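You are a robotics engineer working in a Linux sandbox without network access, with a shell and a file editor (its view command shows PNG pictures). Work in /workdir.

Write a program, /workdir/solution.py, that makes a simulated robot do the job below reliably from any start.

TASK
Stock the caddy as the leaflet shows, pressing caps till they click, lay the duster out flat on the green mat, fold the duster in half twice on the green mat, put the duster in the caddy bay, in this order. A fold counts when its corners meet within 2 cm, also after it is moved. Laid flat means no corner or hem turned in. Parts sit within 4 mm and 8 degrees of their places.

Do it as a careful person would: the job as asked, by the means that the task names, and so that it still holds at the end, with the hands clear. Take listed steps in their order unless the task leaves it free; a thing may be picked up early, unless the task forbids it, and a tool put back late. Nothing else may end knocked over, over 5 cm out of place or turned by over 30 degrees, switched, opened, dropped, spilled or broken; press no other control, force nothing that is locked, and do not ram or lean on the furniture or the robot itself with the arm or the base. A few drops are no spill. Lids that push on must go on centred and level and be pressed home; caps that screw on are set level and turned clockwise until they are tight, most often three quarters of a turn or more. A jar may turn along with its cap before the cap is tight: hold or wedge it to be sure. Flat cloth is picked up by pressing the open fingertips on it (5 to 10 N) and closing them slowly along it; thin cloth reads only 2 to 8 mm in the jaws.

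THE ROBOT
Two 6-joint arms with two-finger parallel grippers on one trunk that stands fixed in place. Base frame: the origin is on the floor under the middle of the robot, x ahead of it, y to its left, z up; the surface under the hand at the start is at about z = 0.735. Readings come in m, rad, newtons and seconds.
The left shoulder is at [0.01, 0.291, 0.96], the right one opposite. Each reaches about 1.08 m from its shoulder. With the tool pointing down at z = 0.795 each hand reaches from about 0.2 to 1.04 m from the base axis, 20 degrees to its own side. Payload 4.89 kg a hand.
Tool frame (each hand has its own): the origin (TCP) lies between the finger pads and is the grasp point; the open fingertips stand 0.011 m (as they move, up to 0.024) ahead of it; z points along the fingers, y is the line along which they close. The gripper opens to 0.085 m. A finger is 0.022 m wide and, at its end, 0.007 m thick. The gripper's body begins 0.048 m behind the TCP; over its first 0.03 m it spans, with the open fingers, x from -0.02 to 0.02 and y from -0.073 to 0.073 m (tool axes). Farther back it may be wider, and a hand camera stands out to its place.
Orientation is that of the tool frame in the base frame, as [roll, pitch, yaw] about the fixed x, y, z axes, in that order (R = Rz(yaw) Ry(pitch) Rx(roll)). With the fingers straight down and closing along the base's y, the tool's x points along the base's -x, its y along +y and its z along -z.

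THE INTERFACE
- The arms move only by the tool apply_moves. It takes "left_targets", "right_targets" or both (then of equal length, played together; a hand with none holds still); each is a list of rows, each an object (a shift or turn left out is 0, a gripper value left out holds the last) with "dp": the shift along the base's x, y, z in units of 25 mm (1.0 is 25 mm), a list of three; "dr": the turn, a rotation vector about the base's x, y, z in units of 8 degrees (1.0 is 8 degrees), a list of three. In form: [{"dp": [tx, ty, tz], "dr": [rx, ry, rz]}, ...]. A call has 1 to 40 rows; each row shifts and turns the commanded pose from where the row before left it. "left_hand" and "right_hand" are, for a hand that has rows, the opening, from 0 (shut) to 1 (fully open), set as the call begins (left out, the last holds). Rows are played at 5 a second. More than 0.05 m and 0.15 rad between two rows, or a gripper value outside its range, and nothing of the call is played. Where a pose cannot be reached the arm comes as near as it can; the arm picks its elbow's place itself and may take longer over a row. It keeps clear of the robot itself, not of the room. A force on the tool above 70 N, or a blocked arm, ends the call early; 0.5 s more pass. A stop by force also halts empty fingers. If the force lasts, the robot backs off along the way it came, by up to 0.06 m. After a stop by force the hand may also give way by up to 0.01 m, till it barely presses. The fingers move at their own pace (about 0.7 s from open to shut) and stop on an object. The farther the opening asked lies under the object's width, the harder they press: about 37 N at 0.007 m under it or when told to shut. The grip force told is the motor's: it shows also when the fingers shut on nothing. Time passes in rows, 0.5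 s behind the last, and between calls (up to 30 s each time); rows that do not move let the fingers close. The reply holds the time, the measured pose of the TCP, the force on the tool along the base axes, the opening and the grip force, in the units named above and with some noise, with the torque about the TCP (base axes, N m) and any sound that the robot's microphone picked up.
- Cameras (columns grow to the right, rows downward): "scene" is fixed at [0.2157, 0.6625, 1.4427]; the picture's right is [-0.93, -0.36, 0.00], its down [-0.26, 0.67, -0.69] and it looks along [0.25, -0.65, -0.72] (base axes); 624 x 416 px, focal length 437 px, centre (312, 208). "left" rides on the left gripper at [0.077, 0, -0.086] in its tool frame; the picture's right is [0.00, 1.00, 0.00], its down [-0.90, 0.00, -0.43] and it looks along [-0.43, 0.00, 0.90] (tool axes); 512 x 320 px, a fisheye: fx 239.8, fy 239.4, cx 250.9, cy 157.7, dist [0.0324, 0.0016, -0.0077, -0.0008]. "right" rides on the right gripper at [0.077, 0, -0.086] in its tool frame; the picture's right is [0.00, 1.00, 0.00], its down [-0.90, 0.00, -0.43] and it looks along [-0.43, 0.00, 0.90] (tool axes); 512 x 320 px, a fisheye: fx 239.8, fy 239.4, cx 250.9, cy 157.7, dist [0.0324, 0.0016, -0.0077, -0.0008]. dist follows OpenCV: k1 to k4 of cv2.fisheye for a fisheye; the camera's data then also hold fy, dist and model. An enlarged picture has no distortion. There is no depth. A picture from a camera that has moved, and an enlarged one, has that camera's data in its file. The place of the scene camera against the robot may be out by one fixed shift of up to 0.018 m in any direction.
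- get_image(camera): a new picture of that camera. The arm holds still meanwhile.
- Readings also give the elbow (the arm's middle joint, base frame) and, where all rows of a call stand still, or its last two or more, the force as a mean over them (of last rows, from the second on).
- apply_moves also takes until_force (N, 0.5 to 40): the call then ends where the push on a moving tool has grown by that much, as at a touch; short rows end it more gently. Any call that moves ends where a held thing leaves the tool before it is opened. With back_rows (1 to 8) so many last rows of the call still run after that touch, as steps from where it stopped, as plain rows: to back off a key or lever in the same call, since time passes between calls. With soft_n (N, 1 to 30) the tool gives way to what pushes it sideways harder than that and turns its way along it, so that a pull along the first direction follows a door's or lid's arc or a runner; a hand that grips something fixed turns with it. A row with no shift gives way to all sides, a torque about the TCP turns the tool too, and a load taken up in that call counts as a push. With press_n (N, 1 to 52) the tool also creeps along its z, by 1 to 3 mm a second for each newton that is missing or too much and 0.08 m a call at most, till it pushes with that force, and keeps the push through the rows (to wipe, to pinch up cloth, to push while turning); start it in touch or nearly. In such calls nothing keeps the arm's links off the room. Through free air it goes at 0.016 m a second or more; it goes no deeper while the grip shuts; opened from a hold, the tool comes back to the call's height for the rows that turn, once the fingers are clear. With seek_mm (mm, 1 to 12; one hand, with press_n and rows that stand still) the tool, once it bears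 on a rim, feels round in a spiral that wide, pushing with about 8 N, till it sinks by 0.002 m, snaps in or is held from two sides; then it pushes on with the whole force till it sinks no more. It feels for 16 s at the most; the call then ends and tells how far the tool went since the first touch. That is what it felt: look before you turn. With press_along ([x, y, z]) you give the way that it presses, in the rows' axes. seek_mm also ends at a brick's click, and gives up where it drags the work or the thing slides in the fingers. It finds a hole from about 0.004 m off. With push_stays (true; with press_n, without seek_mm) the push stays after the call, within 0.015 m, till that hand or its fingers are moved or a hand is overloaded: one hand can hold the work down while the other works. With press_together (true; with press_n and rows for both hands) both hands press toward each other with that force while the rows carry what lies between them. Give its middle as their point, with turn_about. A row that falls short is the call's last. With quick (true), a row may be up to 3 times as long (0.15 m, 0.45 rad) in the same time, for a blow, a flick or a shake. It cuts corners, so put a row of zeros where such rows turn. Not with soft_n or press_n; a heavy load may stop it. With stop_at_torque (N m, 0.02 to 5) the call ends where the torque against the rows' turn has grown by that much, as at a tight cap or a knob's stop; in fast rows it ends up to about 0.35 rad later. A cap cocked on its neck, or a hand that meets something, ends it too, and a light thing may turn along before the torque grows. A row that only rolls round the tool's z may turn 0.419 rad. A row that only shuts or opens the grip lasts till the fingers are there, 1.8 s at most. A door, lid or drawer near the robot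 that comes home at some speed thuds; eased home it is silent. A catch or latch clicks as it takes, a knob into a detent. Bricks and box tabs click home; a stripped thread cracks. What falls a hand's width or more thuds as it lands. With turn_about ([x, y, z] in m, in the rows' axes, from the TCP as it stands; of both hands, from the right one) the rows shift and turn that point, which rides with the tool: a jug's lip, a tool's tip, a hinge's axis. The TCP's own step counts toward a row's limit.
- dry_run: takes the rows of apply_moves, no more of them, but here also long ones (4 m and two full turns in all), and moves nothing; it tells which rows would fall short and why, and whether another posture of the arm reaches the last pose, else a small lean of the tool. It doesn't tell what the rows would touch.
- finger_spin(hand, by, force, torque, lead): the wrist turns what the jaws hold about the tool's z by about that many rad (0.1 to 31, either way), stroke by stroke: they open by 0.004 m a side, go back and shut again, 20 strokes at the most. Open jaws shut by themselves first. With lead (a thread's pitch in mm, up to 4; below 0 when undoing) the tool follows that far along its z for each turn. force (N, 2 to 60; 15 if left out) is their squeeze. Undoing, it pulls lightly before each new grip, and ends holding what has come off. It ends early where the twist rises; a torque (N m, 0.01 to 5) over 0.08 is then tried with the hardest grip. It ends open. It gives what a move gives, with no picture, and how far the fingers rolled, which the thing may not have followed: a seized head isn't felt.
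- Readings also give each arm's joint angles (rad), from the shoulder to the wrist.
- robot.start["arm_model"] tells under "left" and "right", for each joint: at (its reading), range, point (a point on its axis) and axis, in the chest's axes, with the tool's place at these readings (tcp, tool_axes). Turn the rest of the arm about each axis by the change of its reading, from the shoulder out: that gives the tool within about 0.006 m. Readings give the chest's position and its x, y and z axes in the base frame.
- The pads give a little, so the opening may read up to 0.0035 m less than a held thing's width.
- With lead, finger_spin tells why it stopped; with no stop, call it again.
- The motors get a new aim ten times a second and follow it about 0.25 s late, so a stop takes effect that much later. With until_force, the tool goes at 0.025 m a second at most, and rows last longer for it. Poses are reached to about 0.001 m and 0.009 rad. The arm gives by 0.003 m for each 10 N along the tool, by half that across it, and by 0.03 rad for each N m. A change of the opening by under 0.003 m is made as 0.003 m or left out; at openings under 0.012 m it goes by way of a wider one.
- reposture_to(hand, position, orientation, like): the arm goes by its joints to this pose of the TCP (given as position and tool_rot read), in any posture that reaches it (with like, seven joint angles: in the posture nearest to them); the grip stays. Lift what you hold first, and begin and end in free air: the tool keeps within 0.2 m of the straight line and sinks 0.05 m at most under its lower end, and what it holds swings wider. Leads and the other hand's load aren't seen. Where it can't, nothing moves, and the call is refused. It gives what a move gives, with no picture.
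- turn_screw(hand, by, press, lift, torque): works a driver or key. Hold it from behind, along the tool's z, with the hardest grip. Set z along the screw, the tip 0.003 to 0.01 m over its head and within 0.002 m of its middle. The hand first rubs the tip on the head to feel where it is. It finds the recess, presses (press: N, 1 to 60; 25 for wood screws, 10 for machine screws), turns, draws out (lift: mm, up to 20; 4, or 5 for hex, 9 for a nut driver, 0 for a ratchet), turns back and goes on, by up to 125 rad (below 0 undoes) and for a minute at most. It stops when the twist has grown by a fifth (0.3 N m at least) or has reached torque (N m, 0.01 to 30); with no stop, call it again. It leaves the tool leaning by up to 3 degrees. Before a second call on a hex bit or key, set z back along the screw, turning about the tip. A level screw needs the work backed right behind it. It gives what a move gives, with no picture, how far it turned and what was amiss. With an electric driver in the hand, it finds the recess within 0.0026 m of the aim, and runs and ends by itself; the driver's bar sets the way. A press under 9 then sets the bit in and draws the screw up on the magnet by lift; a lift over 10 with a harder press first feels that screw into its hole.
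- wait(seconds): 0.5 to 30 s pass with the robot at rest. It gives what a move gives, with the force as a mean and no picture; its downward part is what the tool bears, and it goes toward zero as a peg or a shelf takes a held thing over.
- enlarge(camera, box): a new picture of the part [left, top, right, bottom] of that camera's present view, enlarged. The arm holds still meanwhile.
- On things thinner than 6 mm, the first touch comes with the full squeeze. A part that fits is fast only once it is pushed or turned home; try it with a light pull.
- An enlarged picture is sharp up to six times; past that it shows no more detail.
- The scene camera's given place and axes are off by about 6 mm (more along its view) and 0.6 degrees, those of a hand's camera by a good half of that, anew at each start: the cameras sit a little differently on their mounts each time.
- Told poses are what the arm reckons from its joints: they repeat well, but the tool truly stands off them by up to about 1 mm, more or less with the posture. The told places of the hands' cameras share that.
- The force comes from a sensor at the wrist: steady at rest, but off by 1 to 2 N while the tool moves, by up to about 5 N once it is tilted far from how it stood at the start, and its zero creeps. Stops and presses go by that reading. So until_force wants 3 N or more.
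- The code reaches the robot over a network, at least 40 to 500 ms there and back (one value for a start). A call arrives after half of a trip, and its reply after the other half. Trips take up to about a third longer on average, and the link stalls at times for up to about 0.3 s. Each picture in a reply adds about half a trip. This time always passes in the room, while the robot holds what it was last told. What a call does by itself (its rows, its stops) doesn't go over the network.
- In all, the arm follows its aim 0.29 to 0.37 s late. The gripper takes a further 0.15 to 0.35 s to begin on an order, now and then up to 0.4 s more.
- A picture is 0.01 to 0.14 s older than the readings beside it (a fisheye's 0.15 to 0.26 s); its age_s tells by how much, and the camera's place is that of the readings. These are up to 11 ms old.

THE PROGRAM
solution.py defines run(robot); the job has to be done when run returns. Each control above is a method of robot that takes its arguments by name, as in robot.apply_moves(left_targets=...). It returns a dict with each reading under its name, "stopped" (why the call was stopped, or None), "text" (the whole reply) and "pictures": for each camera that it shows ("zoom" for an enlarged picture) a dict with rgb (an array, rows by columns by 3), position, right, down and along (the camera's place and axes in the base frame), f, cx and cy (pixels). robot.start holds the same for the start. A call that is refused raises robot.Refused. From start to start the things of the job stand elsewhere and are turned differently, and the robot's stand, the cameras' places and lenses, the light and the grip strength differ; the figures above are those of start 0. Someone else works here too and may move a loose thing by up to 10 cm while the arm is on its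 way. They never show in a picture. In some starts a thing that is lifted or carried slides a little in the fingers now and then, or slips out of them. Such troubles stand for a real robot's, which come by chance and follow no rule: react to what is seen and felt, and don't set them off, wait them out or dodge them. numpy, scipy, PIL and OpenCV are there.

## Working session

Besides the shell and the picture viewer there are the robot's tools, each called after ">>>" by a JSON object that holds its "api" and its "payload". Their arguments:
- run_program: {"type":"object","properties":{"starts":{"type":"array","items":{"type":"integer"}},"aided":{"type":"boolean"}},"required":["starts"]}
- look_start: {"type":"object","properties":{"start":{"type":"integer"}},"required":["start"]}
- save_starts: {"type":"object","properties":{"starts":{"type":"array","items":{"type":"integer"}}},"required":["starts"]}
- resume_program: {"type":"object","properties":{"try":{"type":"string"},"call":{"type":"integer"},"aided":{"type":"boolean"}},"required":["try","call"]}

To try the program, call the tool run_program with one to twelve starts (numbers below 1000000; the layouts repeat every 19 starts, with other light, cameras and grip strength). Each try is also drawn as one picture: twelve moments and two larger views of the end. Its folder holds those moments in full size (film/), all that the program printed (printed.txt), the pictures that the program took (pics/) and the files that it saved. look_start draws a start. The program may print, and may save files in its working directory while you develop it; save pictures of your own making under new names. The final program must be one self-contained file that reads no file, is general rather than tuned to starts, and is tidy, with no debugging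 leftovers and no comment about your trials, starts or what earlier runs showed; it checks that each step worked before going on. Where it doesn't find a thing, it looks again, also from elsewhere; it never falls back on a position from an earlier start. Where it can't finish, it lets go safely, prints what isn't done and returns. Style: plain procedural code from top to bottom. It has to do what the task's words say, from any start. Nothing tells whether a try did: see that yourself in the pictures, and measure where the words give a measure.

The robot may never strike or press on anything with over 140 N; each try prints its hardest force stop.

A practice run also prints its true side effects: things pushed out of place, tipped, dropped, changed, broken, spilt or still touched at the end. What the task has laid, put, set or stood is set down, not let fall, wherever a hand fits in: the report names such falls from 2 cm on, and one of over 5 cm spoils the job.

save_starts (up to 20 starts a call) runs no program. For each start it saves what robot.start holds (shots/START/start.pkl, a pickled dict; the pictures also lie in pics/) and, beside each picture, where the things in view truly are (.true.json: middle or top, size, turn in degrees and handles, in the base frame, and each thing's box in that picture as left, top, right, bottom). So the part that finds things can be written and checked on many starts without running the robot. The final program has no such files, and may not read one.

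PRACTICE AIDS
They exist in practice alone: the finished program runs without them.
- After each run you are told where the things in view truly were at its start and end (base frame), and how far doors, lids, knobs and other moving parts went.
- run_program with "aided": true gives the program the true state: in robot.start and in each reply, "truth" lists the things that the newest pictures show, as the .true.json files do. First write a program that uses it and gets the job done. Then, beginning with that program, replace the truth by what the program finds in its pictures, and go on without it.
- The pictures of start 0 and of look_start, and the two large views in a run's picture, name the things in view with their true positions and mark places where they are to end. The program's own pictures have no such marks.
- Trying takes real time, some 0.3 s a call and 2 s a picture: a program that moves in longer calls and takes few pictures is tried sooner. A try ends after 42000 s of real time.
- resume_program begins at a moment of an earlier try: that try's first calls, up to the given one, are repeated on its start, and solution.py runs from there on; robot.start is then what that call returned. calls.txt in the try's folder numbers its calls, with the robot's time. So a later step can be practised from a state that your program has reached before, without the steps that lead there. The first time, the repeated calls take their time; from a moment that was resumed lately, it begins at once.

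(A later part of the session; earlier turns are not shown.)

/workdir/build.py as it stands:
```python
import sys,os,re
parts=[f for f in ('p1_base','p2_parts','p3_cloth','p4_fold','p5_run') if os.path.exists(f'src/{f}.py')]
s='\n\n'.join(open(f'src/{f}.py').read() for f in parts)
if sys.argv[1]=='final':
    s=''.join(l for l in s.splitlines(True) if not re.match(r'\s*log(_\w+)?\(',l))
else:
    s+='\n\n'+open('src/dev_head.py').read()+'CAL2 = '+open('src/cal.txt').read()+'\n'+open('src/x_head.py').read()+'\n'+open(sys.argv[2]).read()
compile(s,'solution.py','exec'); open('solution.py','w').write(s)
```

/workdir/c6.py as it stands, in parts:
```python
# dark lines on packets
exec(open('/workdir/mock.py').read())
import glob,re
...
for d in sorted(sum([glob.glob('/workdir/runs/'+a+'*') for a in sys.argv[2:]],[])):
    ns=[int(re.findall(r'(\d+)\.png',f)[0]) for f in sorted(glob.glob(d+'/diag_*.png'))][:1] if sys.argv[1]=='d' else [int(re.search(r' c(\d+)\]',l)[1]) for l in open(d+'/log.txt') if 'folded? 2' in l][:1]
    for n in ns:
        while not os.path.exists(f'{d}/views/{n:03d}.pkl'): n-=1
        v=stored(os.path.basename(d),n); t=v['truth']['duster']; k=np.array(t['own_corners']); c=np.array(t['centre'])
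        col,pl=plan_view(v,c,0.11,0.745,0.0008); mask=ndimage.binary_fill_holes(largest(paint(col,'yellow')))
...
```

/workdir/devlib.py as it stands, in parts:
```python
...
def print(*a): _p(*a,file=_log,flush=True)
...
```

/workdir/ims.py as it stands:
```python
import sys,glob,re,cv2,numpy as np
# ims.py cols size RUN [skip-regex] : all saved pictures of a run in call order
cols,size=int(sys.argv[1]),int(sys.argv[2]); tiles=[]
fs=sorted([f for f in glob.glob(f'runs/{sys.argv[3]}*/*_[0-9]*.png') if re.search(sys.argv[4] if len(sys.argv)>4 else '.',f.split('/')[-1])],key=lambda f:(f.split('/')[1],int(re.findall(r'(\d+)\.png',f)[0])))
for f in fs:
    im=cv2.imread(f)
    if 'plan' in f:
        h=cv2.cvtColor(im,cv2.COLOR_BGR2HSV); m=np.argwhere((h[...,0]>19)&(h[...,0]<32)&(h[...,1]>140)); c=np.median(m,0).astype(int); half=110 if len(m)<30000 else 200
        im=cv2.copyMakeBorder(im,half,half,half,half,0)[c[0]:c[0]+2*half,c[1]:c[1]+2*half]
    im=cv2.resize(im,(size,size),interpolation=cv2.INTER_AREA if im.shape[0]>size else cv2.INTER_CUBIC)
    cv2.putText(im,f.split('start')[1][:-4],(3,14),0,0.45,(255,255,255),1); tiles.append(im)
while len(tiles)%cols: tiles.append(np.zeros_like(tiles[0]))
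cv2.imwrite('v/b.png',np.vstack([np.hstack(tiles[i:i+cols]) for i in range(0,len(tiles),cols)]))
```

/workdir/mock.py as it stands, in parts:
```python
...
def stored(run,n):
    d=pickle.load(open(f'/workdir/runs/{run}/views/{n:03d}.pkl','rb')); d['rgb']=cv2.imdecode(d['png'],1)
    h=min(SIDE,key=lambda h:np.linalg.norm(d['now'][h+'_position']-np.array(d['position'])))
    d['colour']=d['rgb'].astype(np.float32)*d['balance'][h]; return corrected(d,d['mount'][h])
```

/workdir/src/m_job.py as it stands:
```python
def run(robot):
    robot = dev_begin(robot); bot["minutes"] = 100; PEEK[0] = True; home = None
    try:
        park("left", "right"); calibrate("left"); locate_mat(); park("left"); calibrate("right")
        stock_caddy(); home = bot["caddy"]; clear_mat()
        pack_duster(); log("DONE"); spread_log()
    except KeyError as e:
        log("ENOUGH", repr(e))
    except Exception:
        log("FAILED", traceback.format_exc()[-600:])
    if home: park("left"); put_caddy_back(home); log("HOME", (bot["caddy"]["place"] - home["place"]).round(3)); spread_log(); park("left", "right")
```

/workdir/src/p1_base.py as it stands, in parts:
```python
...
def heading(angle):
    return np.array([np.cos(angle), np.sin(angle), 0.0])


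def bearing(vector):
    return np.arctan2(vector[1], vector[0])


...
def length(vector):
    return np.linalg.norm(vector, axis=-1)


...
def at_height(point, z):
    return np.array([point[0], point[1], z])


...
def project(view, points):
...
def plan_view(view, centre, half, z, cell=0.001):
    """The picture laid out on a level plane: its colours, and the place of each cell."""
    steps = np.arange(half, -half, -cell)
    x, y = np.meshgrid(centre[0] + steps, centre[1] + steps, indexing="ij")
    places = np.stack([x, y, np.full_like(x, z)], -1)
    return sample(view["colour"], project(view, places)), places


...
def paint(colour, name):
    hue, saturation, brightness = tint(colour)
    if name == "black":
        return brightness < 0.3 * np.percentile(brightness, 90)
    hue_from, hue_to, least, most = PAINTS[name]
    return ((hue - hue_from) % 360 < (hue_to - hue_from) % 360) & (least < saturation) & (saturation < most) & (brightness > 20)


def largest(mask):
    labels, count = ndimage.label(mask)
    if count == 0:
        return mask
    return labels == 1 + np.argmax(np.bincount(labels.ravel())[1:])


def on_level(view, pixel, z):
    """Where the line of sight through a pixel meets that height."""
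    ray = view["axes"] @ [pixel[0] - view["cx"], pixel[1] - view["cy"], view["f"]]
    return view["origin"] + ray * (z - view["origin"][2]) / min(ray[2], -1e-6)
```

>>> {"api": "resume_program", "payload": {"try": "066_start40", "call": 555, "aided": true}}

```text
start 40: the program ran to its end; ended at 1023 s after 105 calls; force stops 0; side effects: none; picture: runs/087_start40/film.png
truly, at the start (base frame, m): cleaning caddy middle [0.475, -0.072, 0.749], turned 140.0 degrees; cleaner bottle middle [0.577, -0.262, 0.779], turned 0.0 degrees; swab tube middle [0.833, -0.131, 0.77], turned 77.0 degrees; dusting brush middle [0.528, -0.29, 0.775], turned 178.0 degrees; air blower middle [0.412, -0.404, 0.787], turned 27.0 degrees; bottle cap middle [0.669, -0.326, 0.747], turned -144.0 degrees; tube cap middle [0.627, -0.388, 0.745], turned 21.0 degrees; brush cap middle [0.844, -0.256, 0.749], turned -104.0 degrees; duster middle [0.736, -0.087, 0.755], its own corners [[0.677, -0.132, 0.736], [0.651, -0.062, 0.756], [0.822, -0.056, 0.736], [0.803, -0.14, 0.743]], 23% lying open; green mat top [0.515, 0.222, 0.737], turned -85.0 degrees; caddy bay top [0.49, -0.053, 0.742], turned 140.0 degrees; short antenna middle [0.704, -0.443, 0.784], turned 95.0 degrees; radio housing middle [0.641, -0.519, 0.795], turned -85.0 degrees; leaflet middle [0.847, 0.241, 0.868], turned -86.0 degrees; antenna holder middle [0.704, -0.443, 0.747], turned -85.0 degrees; channel knob middle [0.537, -0.479, 0.745], turned 95.0 degrees
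truly, at the end (base frame, m): cleaning caddy middle [0.48, -0.225, 0.748], turned 116.0 degrees; cleaner bottle middle [0.421, -0.334, 0.785], turned 58.0 degrees; swab tube middle [0.401, -0.291, 0.776], turned -124.0 degrees; dusting brush middle [0.381, -0.252, 0.781], turned 113.0 degrees; air blower middle [0.359, -0.207, 0.793], turned -19.0 degrees; bottle cap middle [0.421, -0.334, 0.826], turned -125.0 degrees; tube cap middle [0.401, -0.291, 0.807], turned -64.0 degrees; brush cap middle [0.381, -0.252, 0.807], turned 130.0 degrees; duster middle [0.601, 0.166, 0.743], its own corners [[0.671, 0.231, 0.746], [0.66, 0.24, 0.745], [0.664, 0.246, 0.743], [0.679, 0.219, 0.739]], 27% lying open; green mat top [0.515, 0.222, 0.737], turned -85.0 degrees; caddy bay top [0.502, -0.214, 0.741], turned 116.0 degrees; leaflet middle [0.847, 0.241, 0.868], turned -86.0 degrees; radio housing middle [0.641, -0.519, 0.795], turned -85.0 degrees; channel knob middle [0.537, -0.479, 0.745], turned 95.0 degrees; volume knob middle [0.515, -0.561, 0.743], turned 95.0 degrees; short antenna middle [0.704, -0.443, 0.784], turned 95.0 degrees
truly, parts that move: spares carton right bottom flap turns from 90 (shut) to 0 (open) degrees: -0 at the start, -0 to -0 on the way, -0 at the end; spares carton right wall turns from 90 (shut) to 0 (open) degrees: 2 at the start, 2 to 2 on the way, 2 at the end; spares carton back bottom flap turns from 90 (shut) to 0 (open) degrees: 0 at the start, 0 to 0 on the way, 0 at the end; spares carton right top flap turns from 90 (shut) to 0 (open) degrees: -0 at the start, -0 to -0 on the way, -0 at the end
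```

```bash
cd /workdir; for r in 086 087; do grep -E " T (view|drawn|eased|stood|comb|stradd|placed)|OFF|strip|straddled" runs/${r}_start40/log.txt | tail -n +3 | cut -c1-200; done; python3 ims.py 3 480 08[67] 'diag|peek'
```

```text
[938 w324 c55]  T view 0.51 0.757 [[366, 216, 741], [370, 218, 738], [665, 246, 741], [658, 244, 749]]
[938 w324 c55] strip [-153.  145.    0.] [148. 147.   0.] [-127.    0.   23.]
[942 w345 c58]  T stood 0.41 0.852 [[-79, 87, -94], [-82, 76, -108], [212, 107, -107], [205, 105, -99]]
[948 w377 c63]  T combing 0.41 0.852 [[-24, 32, -29], [-27, 21, -43], [267, 52, -42], [260, 50, -34]]
[951 w387 c65]  T combing 0.41 0.852 [[-23, 32, -35], [-26, 21, -49], [268, 52, -48], [261, 50, -40]]
[953 w398 c67]  T combing 0.41 0.852 [[-23, 30, -38], [-26, 20, -52], [268, 51, -51], [261, 49, -43]]
[955 w409 c69]  T combing 0.41 0.852 [[-25, 24, -41], [-24, 17, -55], [270, 49, -54], [263, 47, -46]]
[958 w431 c71] straddled 0.0023 0.0029
[958 w433 c72]  T straddled 0.4 0.852 [[-18, 16, -32], [-14, 13, -41], [279, 43, -42], [272, 40, -34]]
[967 w485 c75]  T placed 0.26 0.77 [[-9, 38, -4], [-20, 44, -11], [5, 38, -33], [0, 37, -31]]
[997 w531 c90]  T view 0.26 0.766 [[666, 246, 746], [648, 256, 748], [665, 247, 740], [660, 246, 741]]
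[997 w531 c91]  OFF packet 21 [[6, -3, 6], [-11, 8, 8], [5, -2, 0], [0, -3, 1]] 0.766
[942 w508 c55]  T view 0.51 0.756 [[365, 216, 741], [370, 217, 738], [664, 246, 742], [657, 243, 749]]
[942 w508 c55] strip [-153.  145.    0.] [147. 148.   0.] [-127.    1.   22.]
[953 w613 c62]  T drawn 0.51 0.756 [[375, 219, 742], [370, 217, 738], [664, 246, 741], [668, 234, 749]]
[956 w643 c65]  T eased 0.5 0.756 [[374, 218, 740], [370, 217, 738], [664, 246, 741], [667, 234, 748]]
[960 w679 c68]  T stood 0.41 0.853 [[-74, 85, -99], [-82, 76, -108], [212, 107, -108], [215, 96, -101]]
[967 w752 c73]  T combing 0.41 0.853 [[-19, 30, -32], [-27, 21, -41], [267, 52, -41], [270, 40, -34]]
[970 w773 c75]  T combing 0.41 0.853 [[-18, 30, -39], [-26, 21, -48], [268, 52, -48], [271, 40, -41]]
[971 w792 c77]  T combing 0.41 0.853 [[-18, 30, -42], [-26, 21, -51], [268, 52, -51], [271, 40, -44]]
[973 w811 c79]  T combing 0.41 0.853 [[-20, 23, -46], [-24, 17, -54], [270, 49, -53], [272, 37, -46]]
[977 w848 c81] straddled 0.0023 0.0023
[977 w850 c82]  T straddled 0.41 0.853 [[-11, 15, -37], [-13, 14, -41], [279, 43, -43], [282, 31, -36]]
[986 w944 c85]  T placed 0.27 0.766 [[-7, 37, -15], [-16, 46, -12], [5, 38, -33], [9, 26, -25]]
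[1015 w1015 c100]  T view 0.27 0.764 [[671, 231, 746], [660, 240, 745], [664, 246, 743], [679, 219, 739]]
[1015 w1016 c101]  OFF packet 31 [[2, -3, 7], [-8, 6, 6], [-4, 12, 4], [10, -15, 0]] 0.764
```

View /workdir/v/b.png

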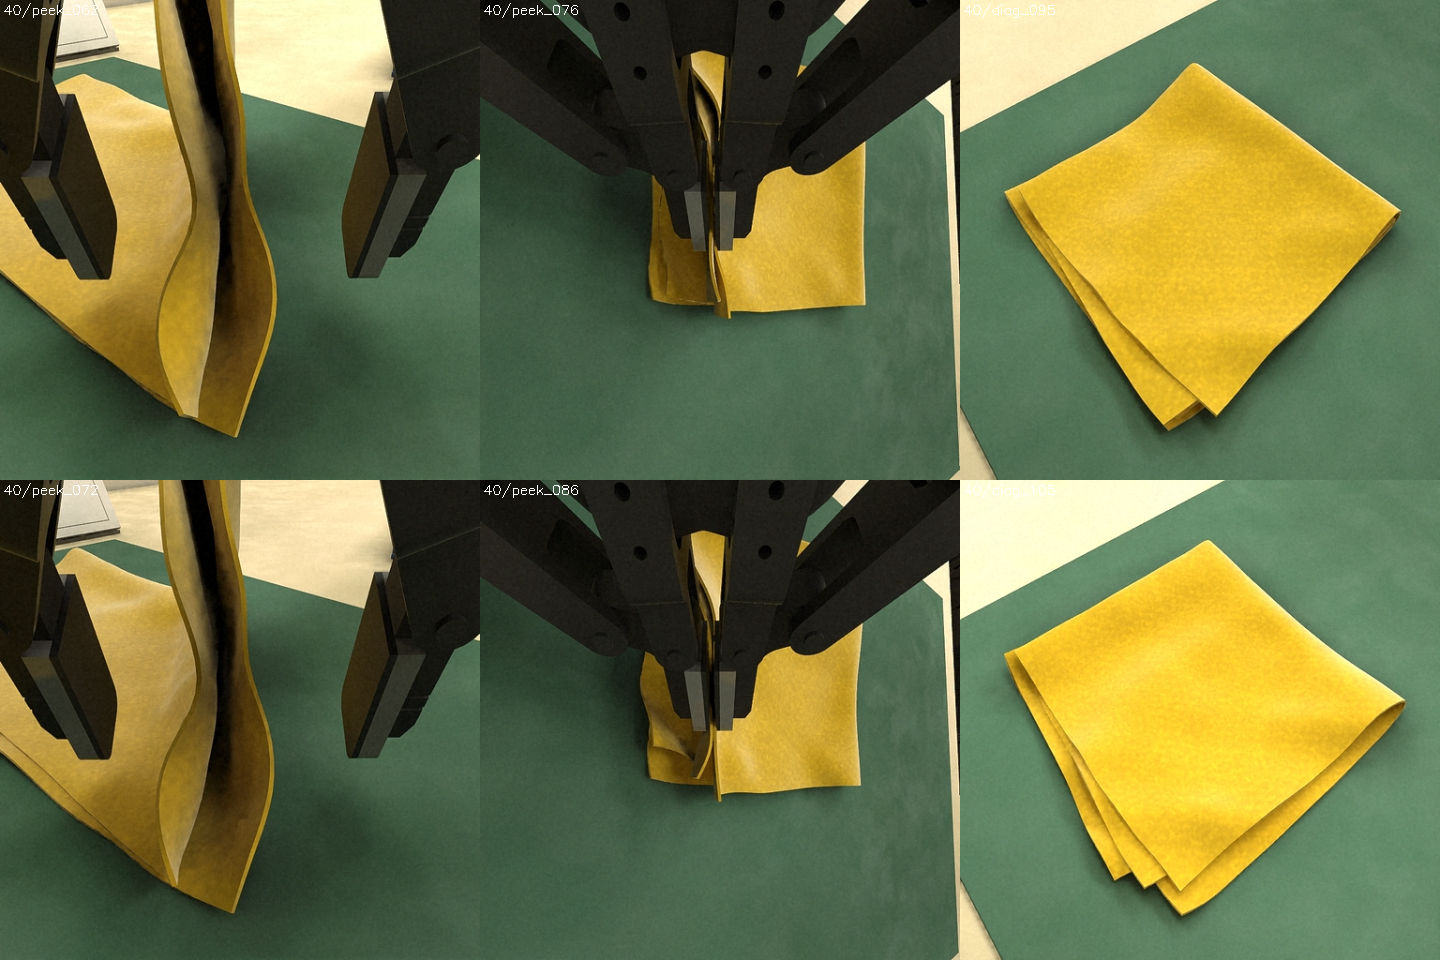

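```bash
cd /workdir && cp old/p4_085.py src/p4_fold.py
cat mock.py | head -30; cat > c7.py <<'EOF'
exec(open('/workdir/mock.py').read())
import glob,re
def loose_tips(view, middle, out):
    colour, places = plan_view(view, middle, 0.135, middle[2], 0.0008)
    cloth = ndimage.binary_fill_holes(largest(ndimage.binary_opening(paint(colour, "yellow"))))
    light = cv2.GaussianBlur(colour[..., 1], (0, 0), 1.0)
    dark = ndimage.black_tophat(light, 9) / np.median(light[cloth])
    hems = ndimage.binary_propagation(dark > 0.12, mask=(dark > 0.06) & cloth) & cloth
    depth = ndimage.distance_transform_edt(cloth & ~hems)
    core = largest(depth > 11)
    top = largest((ndimage.distance_transform_edt(~core) < 17) & (depth > 0))
    top = ndimage.binary_dilation(core, iterations=22, mask=depth > 1.5)
    tips = [max(places[cloth & ~ndimage.binary_erosion(cloth)], key=lambda p: p @ heading(out + turn)) for turn in (-0.62, 0.0, 0.62)]
    tips.append(max(places[top & ~ndimage.binary_erosion(top)], key=lambda p: p @ heading(out)) + 0.002 * heading(out))
    return np.array(tips), cloth, hems, top
T=[]
for d in sorted(sum([glob.glob('/workdir/runs/'+a+'*') for a in sys.argv[1:]],[])):
    for n in [int(re.findall(r'(\d+)\.png',f)[0]) for f in sorted(glob.glob(d+'/diag_*.png'))][:2]:
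        while not os.path.exists(f'{d}/views/{n:03d}.pkl'): n-=1
        v=stored(os.path.basename(d),n); t=v['truth']['duster']; k=np.array(t['own_corners']); c=at_height(t['centre'],0.745)
        tips,cloth,hems,top=loose_tips(v,c,bearing(k.mean(0)-c))
        im=cv2.cvtColor((60*cloth+190*hems+50*top).astype(np.uint8),cv2.COLOR_GRAY2BGR)[:337,:337].copy()
        px=lambda p:(int((c[1]+.135-p[1])/.0008),int((c[0]+.135-p[0])/.0008))
        for p in k: cv2.circle(im,px(on_level(v,project(v,p),0.745)),2,(0,0,255),-1)
        for p in tips: cv2.circle(im,px(p),4,(0,255,0),1)
        u,w=px(k.mean(0)*.75+c*.25); im=cv2.resize(cv2.getRectSubPix(im,(130,130),(u,w)),(220,220))
        s='%s %d/%d est %d'%(d[15:].replace('start',''),round(1000*length(k[:,None,:2]-k[:,:2]).max()),round(1000*length(k[:,None]-k).max()),round(1000*length(tips[:,None]-tips).max()))
        cv2.putText(im,s,(3,214),0,0.45,(255,255,255),1); T.append(im)
while len(T)%7: T.append(T[0]*0)
cv2.imwrite('/workdir/v/b.png',np.vstack([np.hstack(T[i:i+7]) for i in range(0,len(T),7)]))
EOF
python3 build.py dev src/m_job.py; python3 c7.py 07 08
```

```text
# flow check of solution.py with a stub robot (no physics)
import os,sys,pickle,numpy as np,cv2
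os.makedirs('/tmp/mk/000_start0',exist_ok=True); src=open('/workdir/solution.py').read(); os.chdir('/tmp/mk/000_start0')
if os.path.exists('log.txt'): os.remove('log.txt')
G={}; exec(src,G); globals().update({k:v for k,v in G.items() if not k.startswith('__')})
P={h:parked(h) for h in SIDE}; W={h:0.085 for h in SIDE}; TR=[]
def _play(paths,jaws=None,**o):
    for h,p in paths.items():
        for r in rows_through(P[h],p): assert np.linalg.norm(r['dp'])*.025<=.0501 and np.linalg.norm(r['dr'])*np.radians(8)<=.1501,(h,r)
        P[h]=np.array(p[-1] if 'until_force' not in o else p[len(p)*2//3])
    for h,w in (jaws or {}).items(): W[h]=max(w,0.0024)
    TR.append((paths,jaws,o))
G.update(play=_play,here=lambda h:P[h].copy(),gap=lambda h:W[h],force=lambda h:np.zeros(3),short_hands=lambda *s:[])
bot.update(now={'t':0},lays=[],stocked=[],mat=dict(middle=np.array([.53,.2,.737]),centre=np.array([.52,.18,.737]),yaw=0.),caddy=thing(CADDY,[.45,-.24,.735],spin(-1)))
def stored(run,n):
    d=pickle.load(open(f'/workdir/runs/{run}/views/{n:03d}.pkl','rb')); d['rgb']=cv2.imdecode(d['png'],1)
    h=min(SIDE,key=lambda h:np.linalg.norm(d['now'][h+'_position']-np.array(d['position'])))
    d['colour']=d['rgb'].astype(np.float32)*d['balance'][h]; return corrected(d,d['mount'][h])
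```

View /workdir/v/b.png

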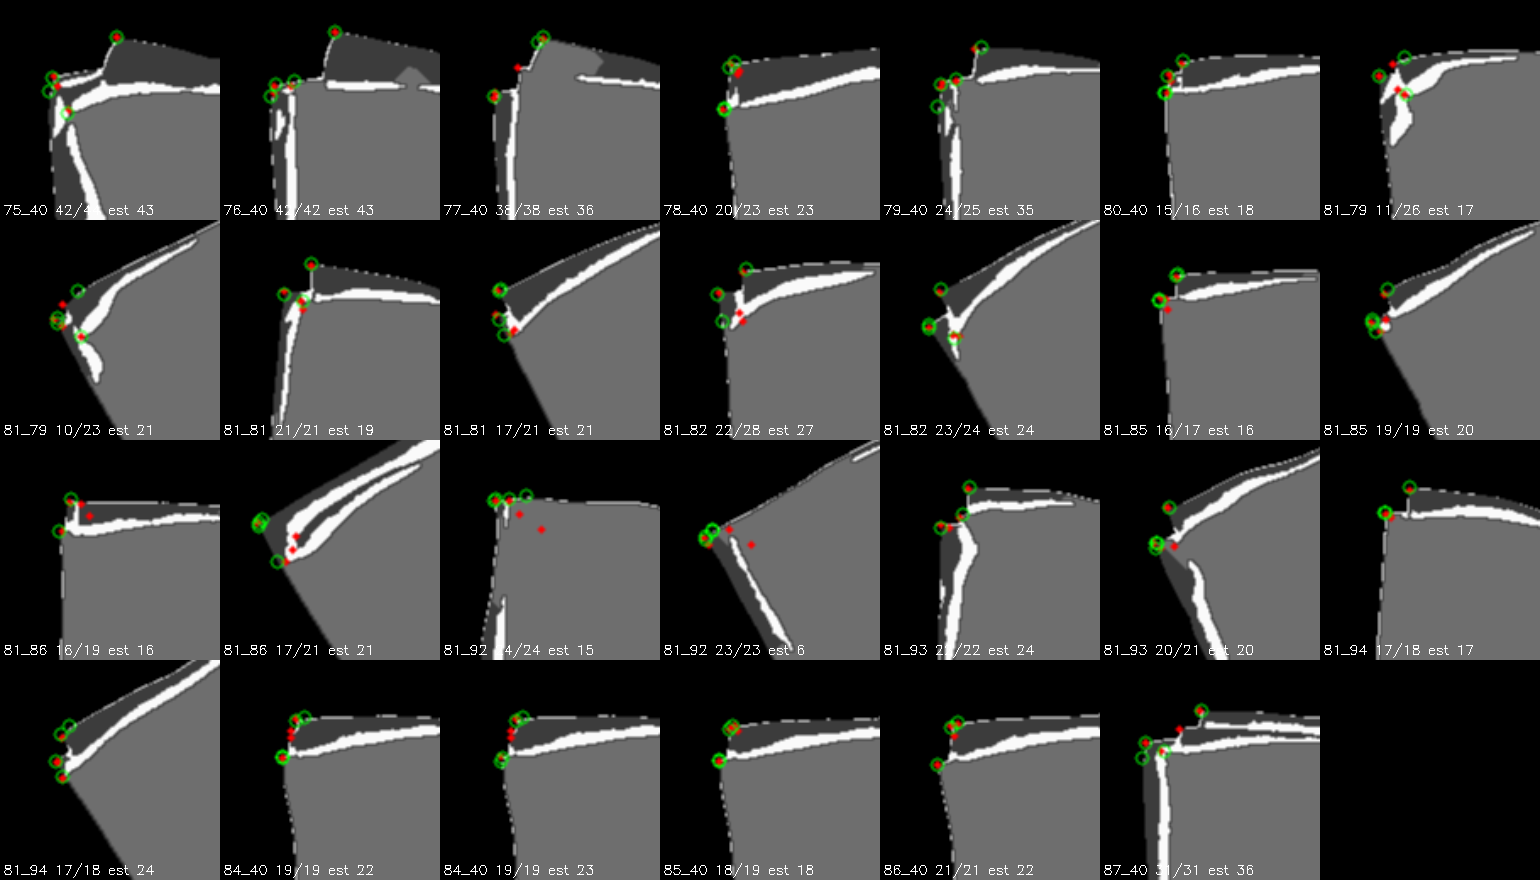

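```bash
cd /workdir && cat > c8.py <<'EOF'
exec(open('/workdir/mock.py').read())
import glob,re
def loose_tips(view, middle, out, A):
    colour, places = plan_view(view, middle, 0.135, middle[2], 0.0008)
    cloth = ndimage.binary_fill_holes(largest(ndimage.binary_opening(paint(colour, "yellow"))))
    light = cv2.GaussianBlur(colour[..., 1], (0, 0), 1.0)
    dark = ndimage.black_tophat(light, 9) / np.median(light[cloth])
    depth = ndimage.distance_transform_edt(cloth & ~ndimage.binary_propagation(dark > 0.12, mask=dark > 0.06))
    top = ndimage.binary_dilation(largest(depth > 11), iterations=22, mask=depth > 1.5)
    R=[]
    for a in A:
        tips = [places[cloth][np.argmax(places[cloth] @ heading(out + turn))] for turn in (-a, 0.0, a)]
        tips.append(places[top][np.argmax(places[top] @ heading(out))] + 0.002 * heading(out)); tips=np.array(tips)
        R.append(round(1000*length(tips[:,None]-tips).max()))
    return R
for d in sorted(sum([glob.glob('/workdir/runs/'+a+'*') for a in sys.argv[1:]],[])):
    for n in [int(re.findall(r'(\d+)\.png',f)[0]) for f in sorted(glob.glob(d+'/diag_*.png'))][:2]:
        while not os.path.exists(f'{d}/views/{n:03d}.pkl'): n-=1
        v=stored(os.path.basename(d),n); t=v['truth']['duster']; k=np.array(t['own_corners']); c=at_height(t['centre'],0.745)
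        print(d[14:],round(1000*length(k[:,None,:2]-k[:,:2]).max()),round(1000*length(k[:,None]-k).max()),loose_tips(v,c,bearing(k.mean(0)-c),(0.3,0.4,0.5)),round(bearing(k.mean(0)-c),2))
EOF
python3 c8.py 07 08
```

```text
075_start40 42 44 [43, 43, 43] 0.82
076_start40 42 42 [40, 40, 40] 0.79
077_start40 38 38 [35, 36, 36] 0.79
078_start40 20 23 [23, 23, 23] 0.89
079_start40 24 25 [24, 24, 24] 0.83
080_start40 15 16 [17, 17, 17] 0.87
081_start79 11 26 [16, 16, 17] 0.89
081_start79 10 23 [17, 17, 17] 1.29
081_start81 21 21 [19, 19, 19] 0.69
081_start81 17 21 [20, 20, 21] 1.26
081_start82 22 28 [26, 26, 27] 0.88
081_start82 23 24 [23, 23, 23] 1.32
081_start85 16 17 [16, 16, 16] 0.86
081_start85 19 19 [19, 19, 20] 1.28
081_start86 16 19 [16, 16, 16] 0.77
081_start86 17 21 [20, 20, 20] 1.35
081_start92 24 24 [7, 7, 7] 0.69
081_start92 23 23 [5, 5, 5] 1.31
081_start93 22 22 [24, 24, 24] 0.77
081_start93 20 21 [17, 19, 20] 1.23
081_start94 17 18 [17, 17, 17] 0.71
081_start94 17 18 [20, 20, 20] 1.36
084_start40 19 19 [20, 20, 20] 0.86
084_start40 19 19 [20, 20, 22] 0.86
085_start40 18 19 [18, 18, 18] 0.87
086_start40 21 21 [21, 21, 22] 0.88
087_start40 31 31 [30, 30, 32] 0.79
```

```bash
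cd /workdir && grep -n "^def \|^[A-Z_]* = " src/p2_parts.py | cut -c1-110; sed -n '/^def seated/,$p' src/p2_parts.py | head -150
```

```text
3:def turned(*pieces):
9:def block(xs, ys, zs):
14:PARTS = {
37:SOCKETS = np.array([[125.7, 74.0, 6.0], [125.7, 26.0, 6.0], [125.7, -18.2, 6.0], [125.7, -68.3, 6.0]]) / 10
38:CADDY = [("blue", block((-101, 101), (-101, 101), (0, 24.8))), ("blue", block((101, 150), (-101, 101), (0, 
48:def thing(shape, place, axes):
52:def nudged(item, change):
56:def point_of(item, own):
60:def paints_of(item):
64:def mask_of(view, name):
75:def beyond(view, item, name, pixels):
87:def borders(view, item, within):
99:def fit(views, item, freedoms, reach=8.0):
114:def pixels_round(view, item):
120:def likeness(views, item):
133:def floor_at(point):
140:def lying_axes(way):
144:def lies(item):
148:def middle_of(item):
152:def refit(views, item, reach=8.0):
158:def centred_on(view, item, name, pixel):
168:def sightings(views, name):
190:def locate_caddy(hand):
219:def calibrate(hand):
245:def track_caddy():
257:def caddy_stayed():
266:def socket_point(name, height=0.0):
270:def inspect(name, spot):
293:def find(name, guess=None):
319:def clutter(view, centre, item=None):
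336:HAND = np.vstack([block((-20, 0, 20), range(-70, 71, 14), (-48, -70)), block(range(40, 101, 15), (-22, 0, 
340:def forearm(where):
349:def crowding(plan, where, opening):
364:def grip_on(name, item, yaw, lean):
370:def way_to_grip(name, item, plan, opening):
387:def grasp(name, item, plan):
419:def holds_part():
423:def in_hand(own, where=None):
429:def check_hold(name, own):
447:def pose_to_set(own, point, yaw):
455:def release(width):
461:def clear_spots():
480:def set_aside(name, own, spots, turn_over):
516:def open_end_first(item):
535:def head_first(view, item):
544:def pick_up(name, guess):
563:def row_yaw():
569:def hover_over_socket(name, own):
581:def put_in(name, own):
611:def press_cap(name):
625:def in_place(name):
640:def straighten(name):
651:def settled(name):
659:def place_part(name):
672:def stock_caddy():
```

```bash
cd /workdir && sed -n '245,268p;560,690p' src/p2_parts.py
```

```text
def track_caddy():
    """Look at the caddy and fit it anew; None if the picture's blue does not keep to its outline."""
    view = look("right", point_of(bot["caddy"], np.array([0.025, 0.0, 0.0])), 0.35)
    caddy = fit([view], bot["caddy"], [SHIFT_X, SHIFT_Y, TURN_Z], 10.0)
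    pixels = np.argwhere(largest(mask_of(view, "blue")))[::17, ::-1].astype(float)
    if len(pixels) < 200:
        return None
    off = beyond(view, caddy, "blue", pixels)
    log("track", ((caddy["place"] - bot["caddy"]["place"]) * 1000).round(1), (length(point_of(caddy, SOCKETS) - point_of(bot["caddy"], SOCKETS)).max() * 1000).round(1), (off > 2).mean().round(3), (np.abs(off) < 4).mean().round(3))
    return caddy if (off > 2).mean() < 0.015 and (np.abs(off) < 4).mean() > 0.01 else None


def caddy_stayed():
    """Look whether the caddy still stands where it did; if not, find it anew."""
    caddy = track_caddy()
    if caddy and length(point_of(caddy, SOCKETS) - point_of(bot["caddy"], SOCKETS)).max() < 0.007:
        return True
    calibrate("right")
    return False


def socket_point(name, height=0.0):
    return point_of(bot["caddy"], SOCKETS[PARTS[name]["socket"]] + height * UP)

    raise RuntimeError(f"the {name} can't be picked up")


def row_yaw():
    """A yaw at which the fingers close across the row of sockets."""
    easy = easy_yaw("right", bot["caddy"]["place"])
    return easy + wrap(bearing(bot["caddy"]["axes"][:, 1]) - easy, np.pi)


def hover_over_socket(name, own):
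    """Carry the part over its socket, following the caddy if that has been moved; False if the part is lost on the way."""
    for last in (False, False, True):
        start = here("right")
        over = pose_to_set(own, at_height(socket_point(name), 0.875), row_yaw())
        if not move({"right": shifted(start, UP * max(0.0, over[2] - start[2]))}, {"right": over}, ease=0.3):
            return False
        stay(["right"], 1)
        if last or caddy_stayed():
            return holds_part()


def put_in(name, own):
    """Set the held part into its socket, or the held cap onto its part; False if it is lost or won't go in."""
    part = PARTS[name]
    seat = part.get("seat", 0.0)
    for aside in ((0.0, 0.0), (0.003, 0.0), (-0.003, 0.0), (0.0, 0.003), (0.0, -0.003)):
        own = hover_over_socket(name, own) and check_hold(name, own)
        if not own:
            return False
        log_caddy(name)
        goal = pose_to_set(own, socket_point(name, seat) + spin(row_yaw()) @ [*aside, 0.0], row_yaw())
        if not move({"right": shifted(goal, (part["lead"] + 0.012) * UP)}, step=0.03):
            return False
        feel({"right": shifted(goal, -0.004 * UP)}, 4)
        log("touch", ((here("right") - goal)[:3] * 1000).round(1), force("right"))
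        for _ in range(5):
            before = here("right")[2]
            if before - goal[2] < 0.002 or not holds_part():
                break
            stay(["right"], 4, press_n=10, soft_n=1, press_along=[0.0, 0.0, -1.0])
            log("ease", ((here("right") - goal)[:3] * 1000).round(1), force("right"))
            if before - here("right")[2] < 0.0003:
                break
        if not holds_part():
            return False
        if here("right")[2] - goal[2] < 0.45 * part["lead"]:
            release(part["width"])
            return True
    return False


def press_cap(name):
    """Push on the cap's top with the shut fingertips, harder each time, until it clicks."""
    top = pose(socket_point(name, PARTS[name]["seat"] + PARTS[name]["shape"][-1][1][:, 2].max() + 0.024), row_yaw())
    move({"right": shifted(top, 0.05 * UP)}, {"right": shifted(top, 0.014 * UP)}, jaws={"right": 0.006}, step=0.03)
    clicks = bot["clicks"]
    feel({"right": shifted(top, -0.006 * UP)}, 4)
    for newtons in (25, 35, 45, 52, 52):
        stay(["right"], 5, press_n=newtons)
        log("press", newtons, ((here("right") - top)[:3] * 1000).round(1), force("right"))
        if bot["clicks"] > clicks or here("right")[2] < top[2] - 0.005:
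            break
    move({"right": shifted(here("right"), 0.05 * UP)}, step=0.03)


def in_place(name):
    """Look across the row of sockets: does the part stand in its place?"""
    part = PARTS[name]
    easy = easy_yaw("right", bot["caddy"]["place"])
    across = easy + wrap(bearing(bot["caddy"]["axes"][:, 0]) - easy, np.pi)
    go_and_face("right", socket_point(name, 0.04), 0.30, across, 0.5)
    if not caddy_stayed():
        go_and_face("right", socket_point(name, 0.04), 0.30, across, 0.5)
    expected = thing(part["shape"], socket_point(name, part.get("seat", 0.0)), bot["caddy"]["axes"])
    view = look("right", middle_of(expected), 0.14)
    seen = refit([view], expected)
    log("in place?", name, round(seen["likeness"], 2), ((seen["place"] - expected["place"]) * 1000).round(1))
    return seen["likeness"] > 0.5 and length(seen["place"] - expected["place"]) < 0.004


def straighten(name):
    """Grip what stands in the part's socket and ease it up and down, in case it is wedged aslant."""
    body = PARTS[PARTS[name].get("onto", name)]
    grip = pose(socket_point(name, body["grip"] + 0.004), row_yaw())
    move({"right": raised(grip, CLEAR)}, {"right": shifted(grip, 0.07 * UP)}, jaws={"right": body["width"] + 0.035})
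    if not feel({"right": grip}, 5):
        set_jaws({"right": body["width"] - 0.004})
        move({"right": shifted(grip, 0.005 * UP)}, {"right": shifted(grip, 0.001 * UP)}, step=0.002)
    release(body["width"] + 0.01)


def settled(name):
    """Does the part stand in its place, if need be after being straightened?"""
    if in_place(name):
        return True
    straighten(name)
    return in_place(name)


def place_part(name):
    guess = None
    for _ in range(8):
        own = pick_up(name, guess)
        if put_in(name, own) and settled(name):
            return
        guess = None
        if holds_part():
            guess = set_aside(name, own, clear_spots(), "onto" in PARTS[name])
            calibrate("right")
    raise RuntimeError(f"the {name} won't go into its place")


def stock_caddy():
    for name, part in PARTS.items():
        clicks = bot["clicks"]
        place_part(name)
        for _ in range(4 if "onto" in part else 0):
            press_cap(name)
            log("CLICKS", bot["clicks"] - clicks)
            if bot["clicks"] > clicks:
                break
            if not settled(name):
                place_part(name)
        if "onto" in part and bot["clicks"] == clicks:
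            print(f"not done: the {name} did not click")
        bot["stocked"].append(name)
        log_placed(name)
```

```bash
cd /workdir && for d in runs/081_*; do echo $(basename $d) $(grep -m1 STAGE $d/log.txt | cut -d']' -f1) $(grep -E "DONE|ENOUGH|FAILED" $d/log.txt | head -1 | cut -c1-40); done; ./steps.sh 081 | cut -c1-260; nproc
```

```text
081_start76 [706 w1305 c455 [1288 w6061 c740] ENOUGH KeyError('enoug
081_start79 [494 w994 c366 [1040 w4656 c669] DONE
081_start81 [534 w1003 c361 [1091 w4671 c643] DONE
081_start82 [482 w952 c374 [1048 w4657 c679] DONE
081_start83 [638 w1198 c443 [1348 w6599 c805] FAILED Traceback (most
081_start85 [497 w995 c366 [1074 w4975 c685] DONE
081_start86 [632 w1180 c448 [1117 w4567 c698] DONE
081_start88 [546 w1055 c409 [1266 w7369 c806] ENOUGH KeyError('enoug
081_start90 [689 w1269 c410 [1252 w6229 c705] ENOUGH KeyError('enoug
081_start92 [595 w1136 c390 [1399 w6397 c784] DONE
081_start93 [505 w1006 c370 [986 w4107 c633] DONE
081_start94 [506 w988 c372 [910 w3677 c582] DONE
76: |c455  S0 p51 T.24@485 p20 sp172 L.36@512 p24 sp214 L.33@539 p27 sp15 L.41@566 p31 sp26 L.38@593 p24 sp175 L.76@620 |c629 .2 S0 flip p31,24 sp205 |c659 .78 S0 flip p27,17 |c680 .82 S0 same p24,31 sp25 |c710 .83 S0 flip p27,20 sp258 |c740 .86 S0 SPREAD415 t
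79: |c366  S0 p27 T.35@396 p25 sp239 L.44@423 p27 sp228 L.46@450 p25 sp228 L.83@477 |c486 .22 S0 flip p27,25 sp263 |c516 .87 S0 d7 d9 w19 |c544 .97 S0 d8 d9 d5 |c574 .99 S0 p25,25 str32 |c631 .25 S1 s040 DONE669 SPREAD23 SPREAD24 t1121 w82m
81: |c361  S0 p32 T.33@391 p21 sp223 L.32@418 p25 sp238 L.75@445 |c453 .22 S0 flip STOP464 p21,15 |c474 .75 S0 flip STOP485 p21,15 |c495 .77 S0 flip STOP507 p47,21 sp266 |c525 .75 S0 d9 d9 |c548 .98 S0 p21,21 str29 |c605 .25 S1 s051 DONE643 SPREAD21 SPREAD22 t
82: |c374  S0 p24 T.42@404 STOP410 p0 p19 sp28 L.45@444 p27 sp216 L.68@471 |c480 .29 S0 flip p35,27 sp238 |c510 .69 S0 flip p19,27 sp254 |c540 .88 S0 d11 d7 w23 |c567 .99 S0 d7 |c580 .99 S0 STOP590 p24,24 str27 |c639 .25 S1 s032 DONE679 SPREAD24 SPREAD24 t1095
83: STOP305 |c443  S0 p44 T.31@473 p23 sp193 L.4@500 p29 sp21 L.61@527 p23 sp316 L.41@554 p29 sp182 L.32@581 p36 sp162 T.45@605 p29 sp309 |c640 .26 S0 p21 T.3@660 p68 sp234 L.49@687 |c696 .4 S0 flip p21,21 sp286 |c726 .51 S0 d5 d10 |c748 .98 S0 d9 |c761 .98 S0
85: |c366  S0 p80 T.4@396 STOP405 p0 p24 sp273 L.45@436 p32 p20 sp236 L.7@476 |c484 .19 S0 flip p28,28 sp23 |c514 .69 S0 flip p20,24 sp268 |c544 .92 S0 d7 d16 |c568 .99 S0 d6 d10 |c590 1.0 S0 p24,28 str24 |c647 .25 S1 s036 DONE685 SPREAD19 SPREAD19 t1155 w87m
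86: |c448  S0 p35 T.32@478 p24 sp217 L.4@505 p24 sp233 L.65@532 |c540 .22 S0 same p20,29 sp246 |c570 .71 S0 d12 d5 |c590 .99 S0 d11 |c603 .99 S0 p24,24 str29 |c660 .25 S1 s024 DONE698 SPREAD21 SPREAD22 t1161 w77m
88: |c409  S0 p40 T.26@439 p32 sp173 L.3@466 p29 sp223 L.32@493 p23 sp178 L.5@520 p32 p29 sp234 L.59@560 p32 STOP582 p0 p20 sp185 L.35@613 p29 sp148 |c644 .18 S0 p29 T.39@664 p29 sp339 L.47@691 p32 p29 sp212 L.58@731 p0 STOP753 p20 sp296 L.39@771 p23 sp227 L.6
90: STOP76 |c410  S0 p32 T.29@440 p43 sp161 L.35@477 p24 sp222 L.39@504 p19 sp201 L.54@541 p19 sp308 L.39@568 p24 sp215 L.43@605 |c620 .23 S0 p36 T.27@642 p24 sp299 L.35@669 p29 sp213 L.65@696 |c705 .45 S0 STOP716 SPREAD317 t1334 w107m
92: |c390  S0 p40 T.26@420 p32 sp177 L.34@447 p32 p28 STOP473 sp221 T.43@494 p28 sp312 L.51@521 |c534 .22 S0 STOP544 p0 p28 T.34@567 p0 p108 sp251 L.68@607 |c616 .5 S0 flip p28,20 sp268 |c646 .68 S0 d13 w24 |c666 .98 S0 d9 d10 |c689 .99 S0 p28,24 str24 |c746 .
93: |c370  S0 p73 T.32@400 p0 p23 sp201 L.46@440 p20 sp271 L.57@467 |c475 .23 S0 flip p20,26 sp264 |c505 .57 S0 w23 |c515 .98 S0 d6 d15 |c538 .99 S0 p23,23 str26 |c595 .25 S1 s036 DONE633 SPREAD21 SPREAD20 t1071 w73m
94: |c372  S0 p52 T.24@402 p23 sp165 L.55@429 |c438 .29 S0 flip p20,29 sp233 |c468 .54 S0 d6 w31 |c487 .96 S0 p23,23 str29 |c544 .25 S1 s048 DONE582 SPREAD18 SPREAD19 t951 w63m
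2
```

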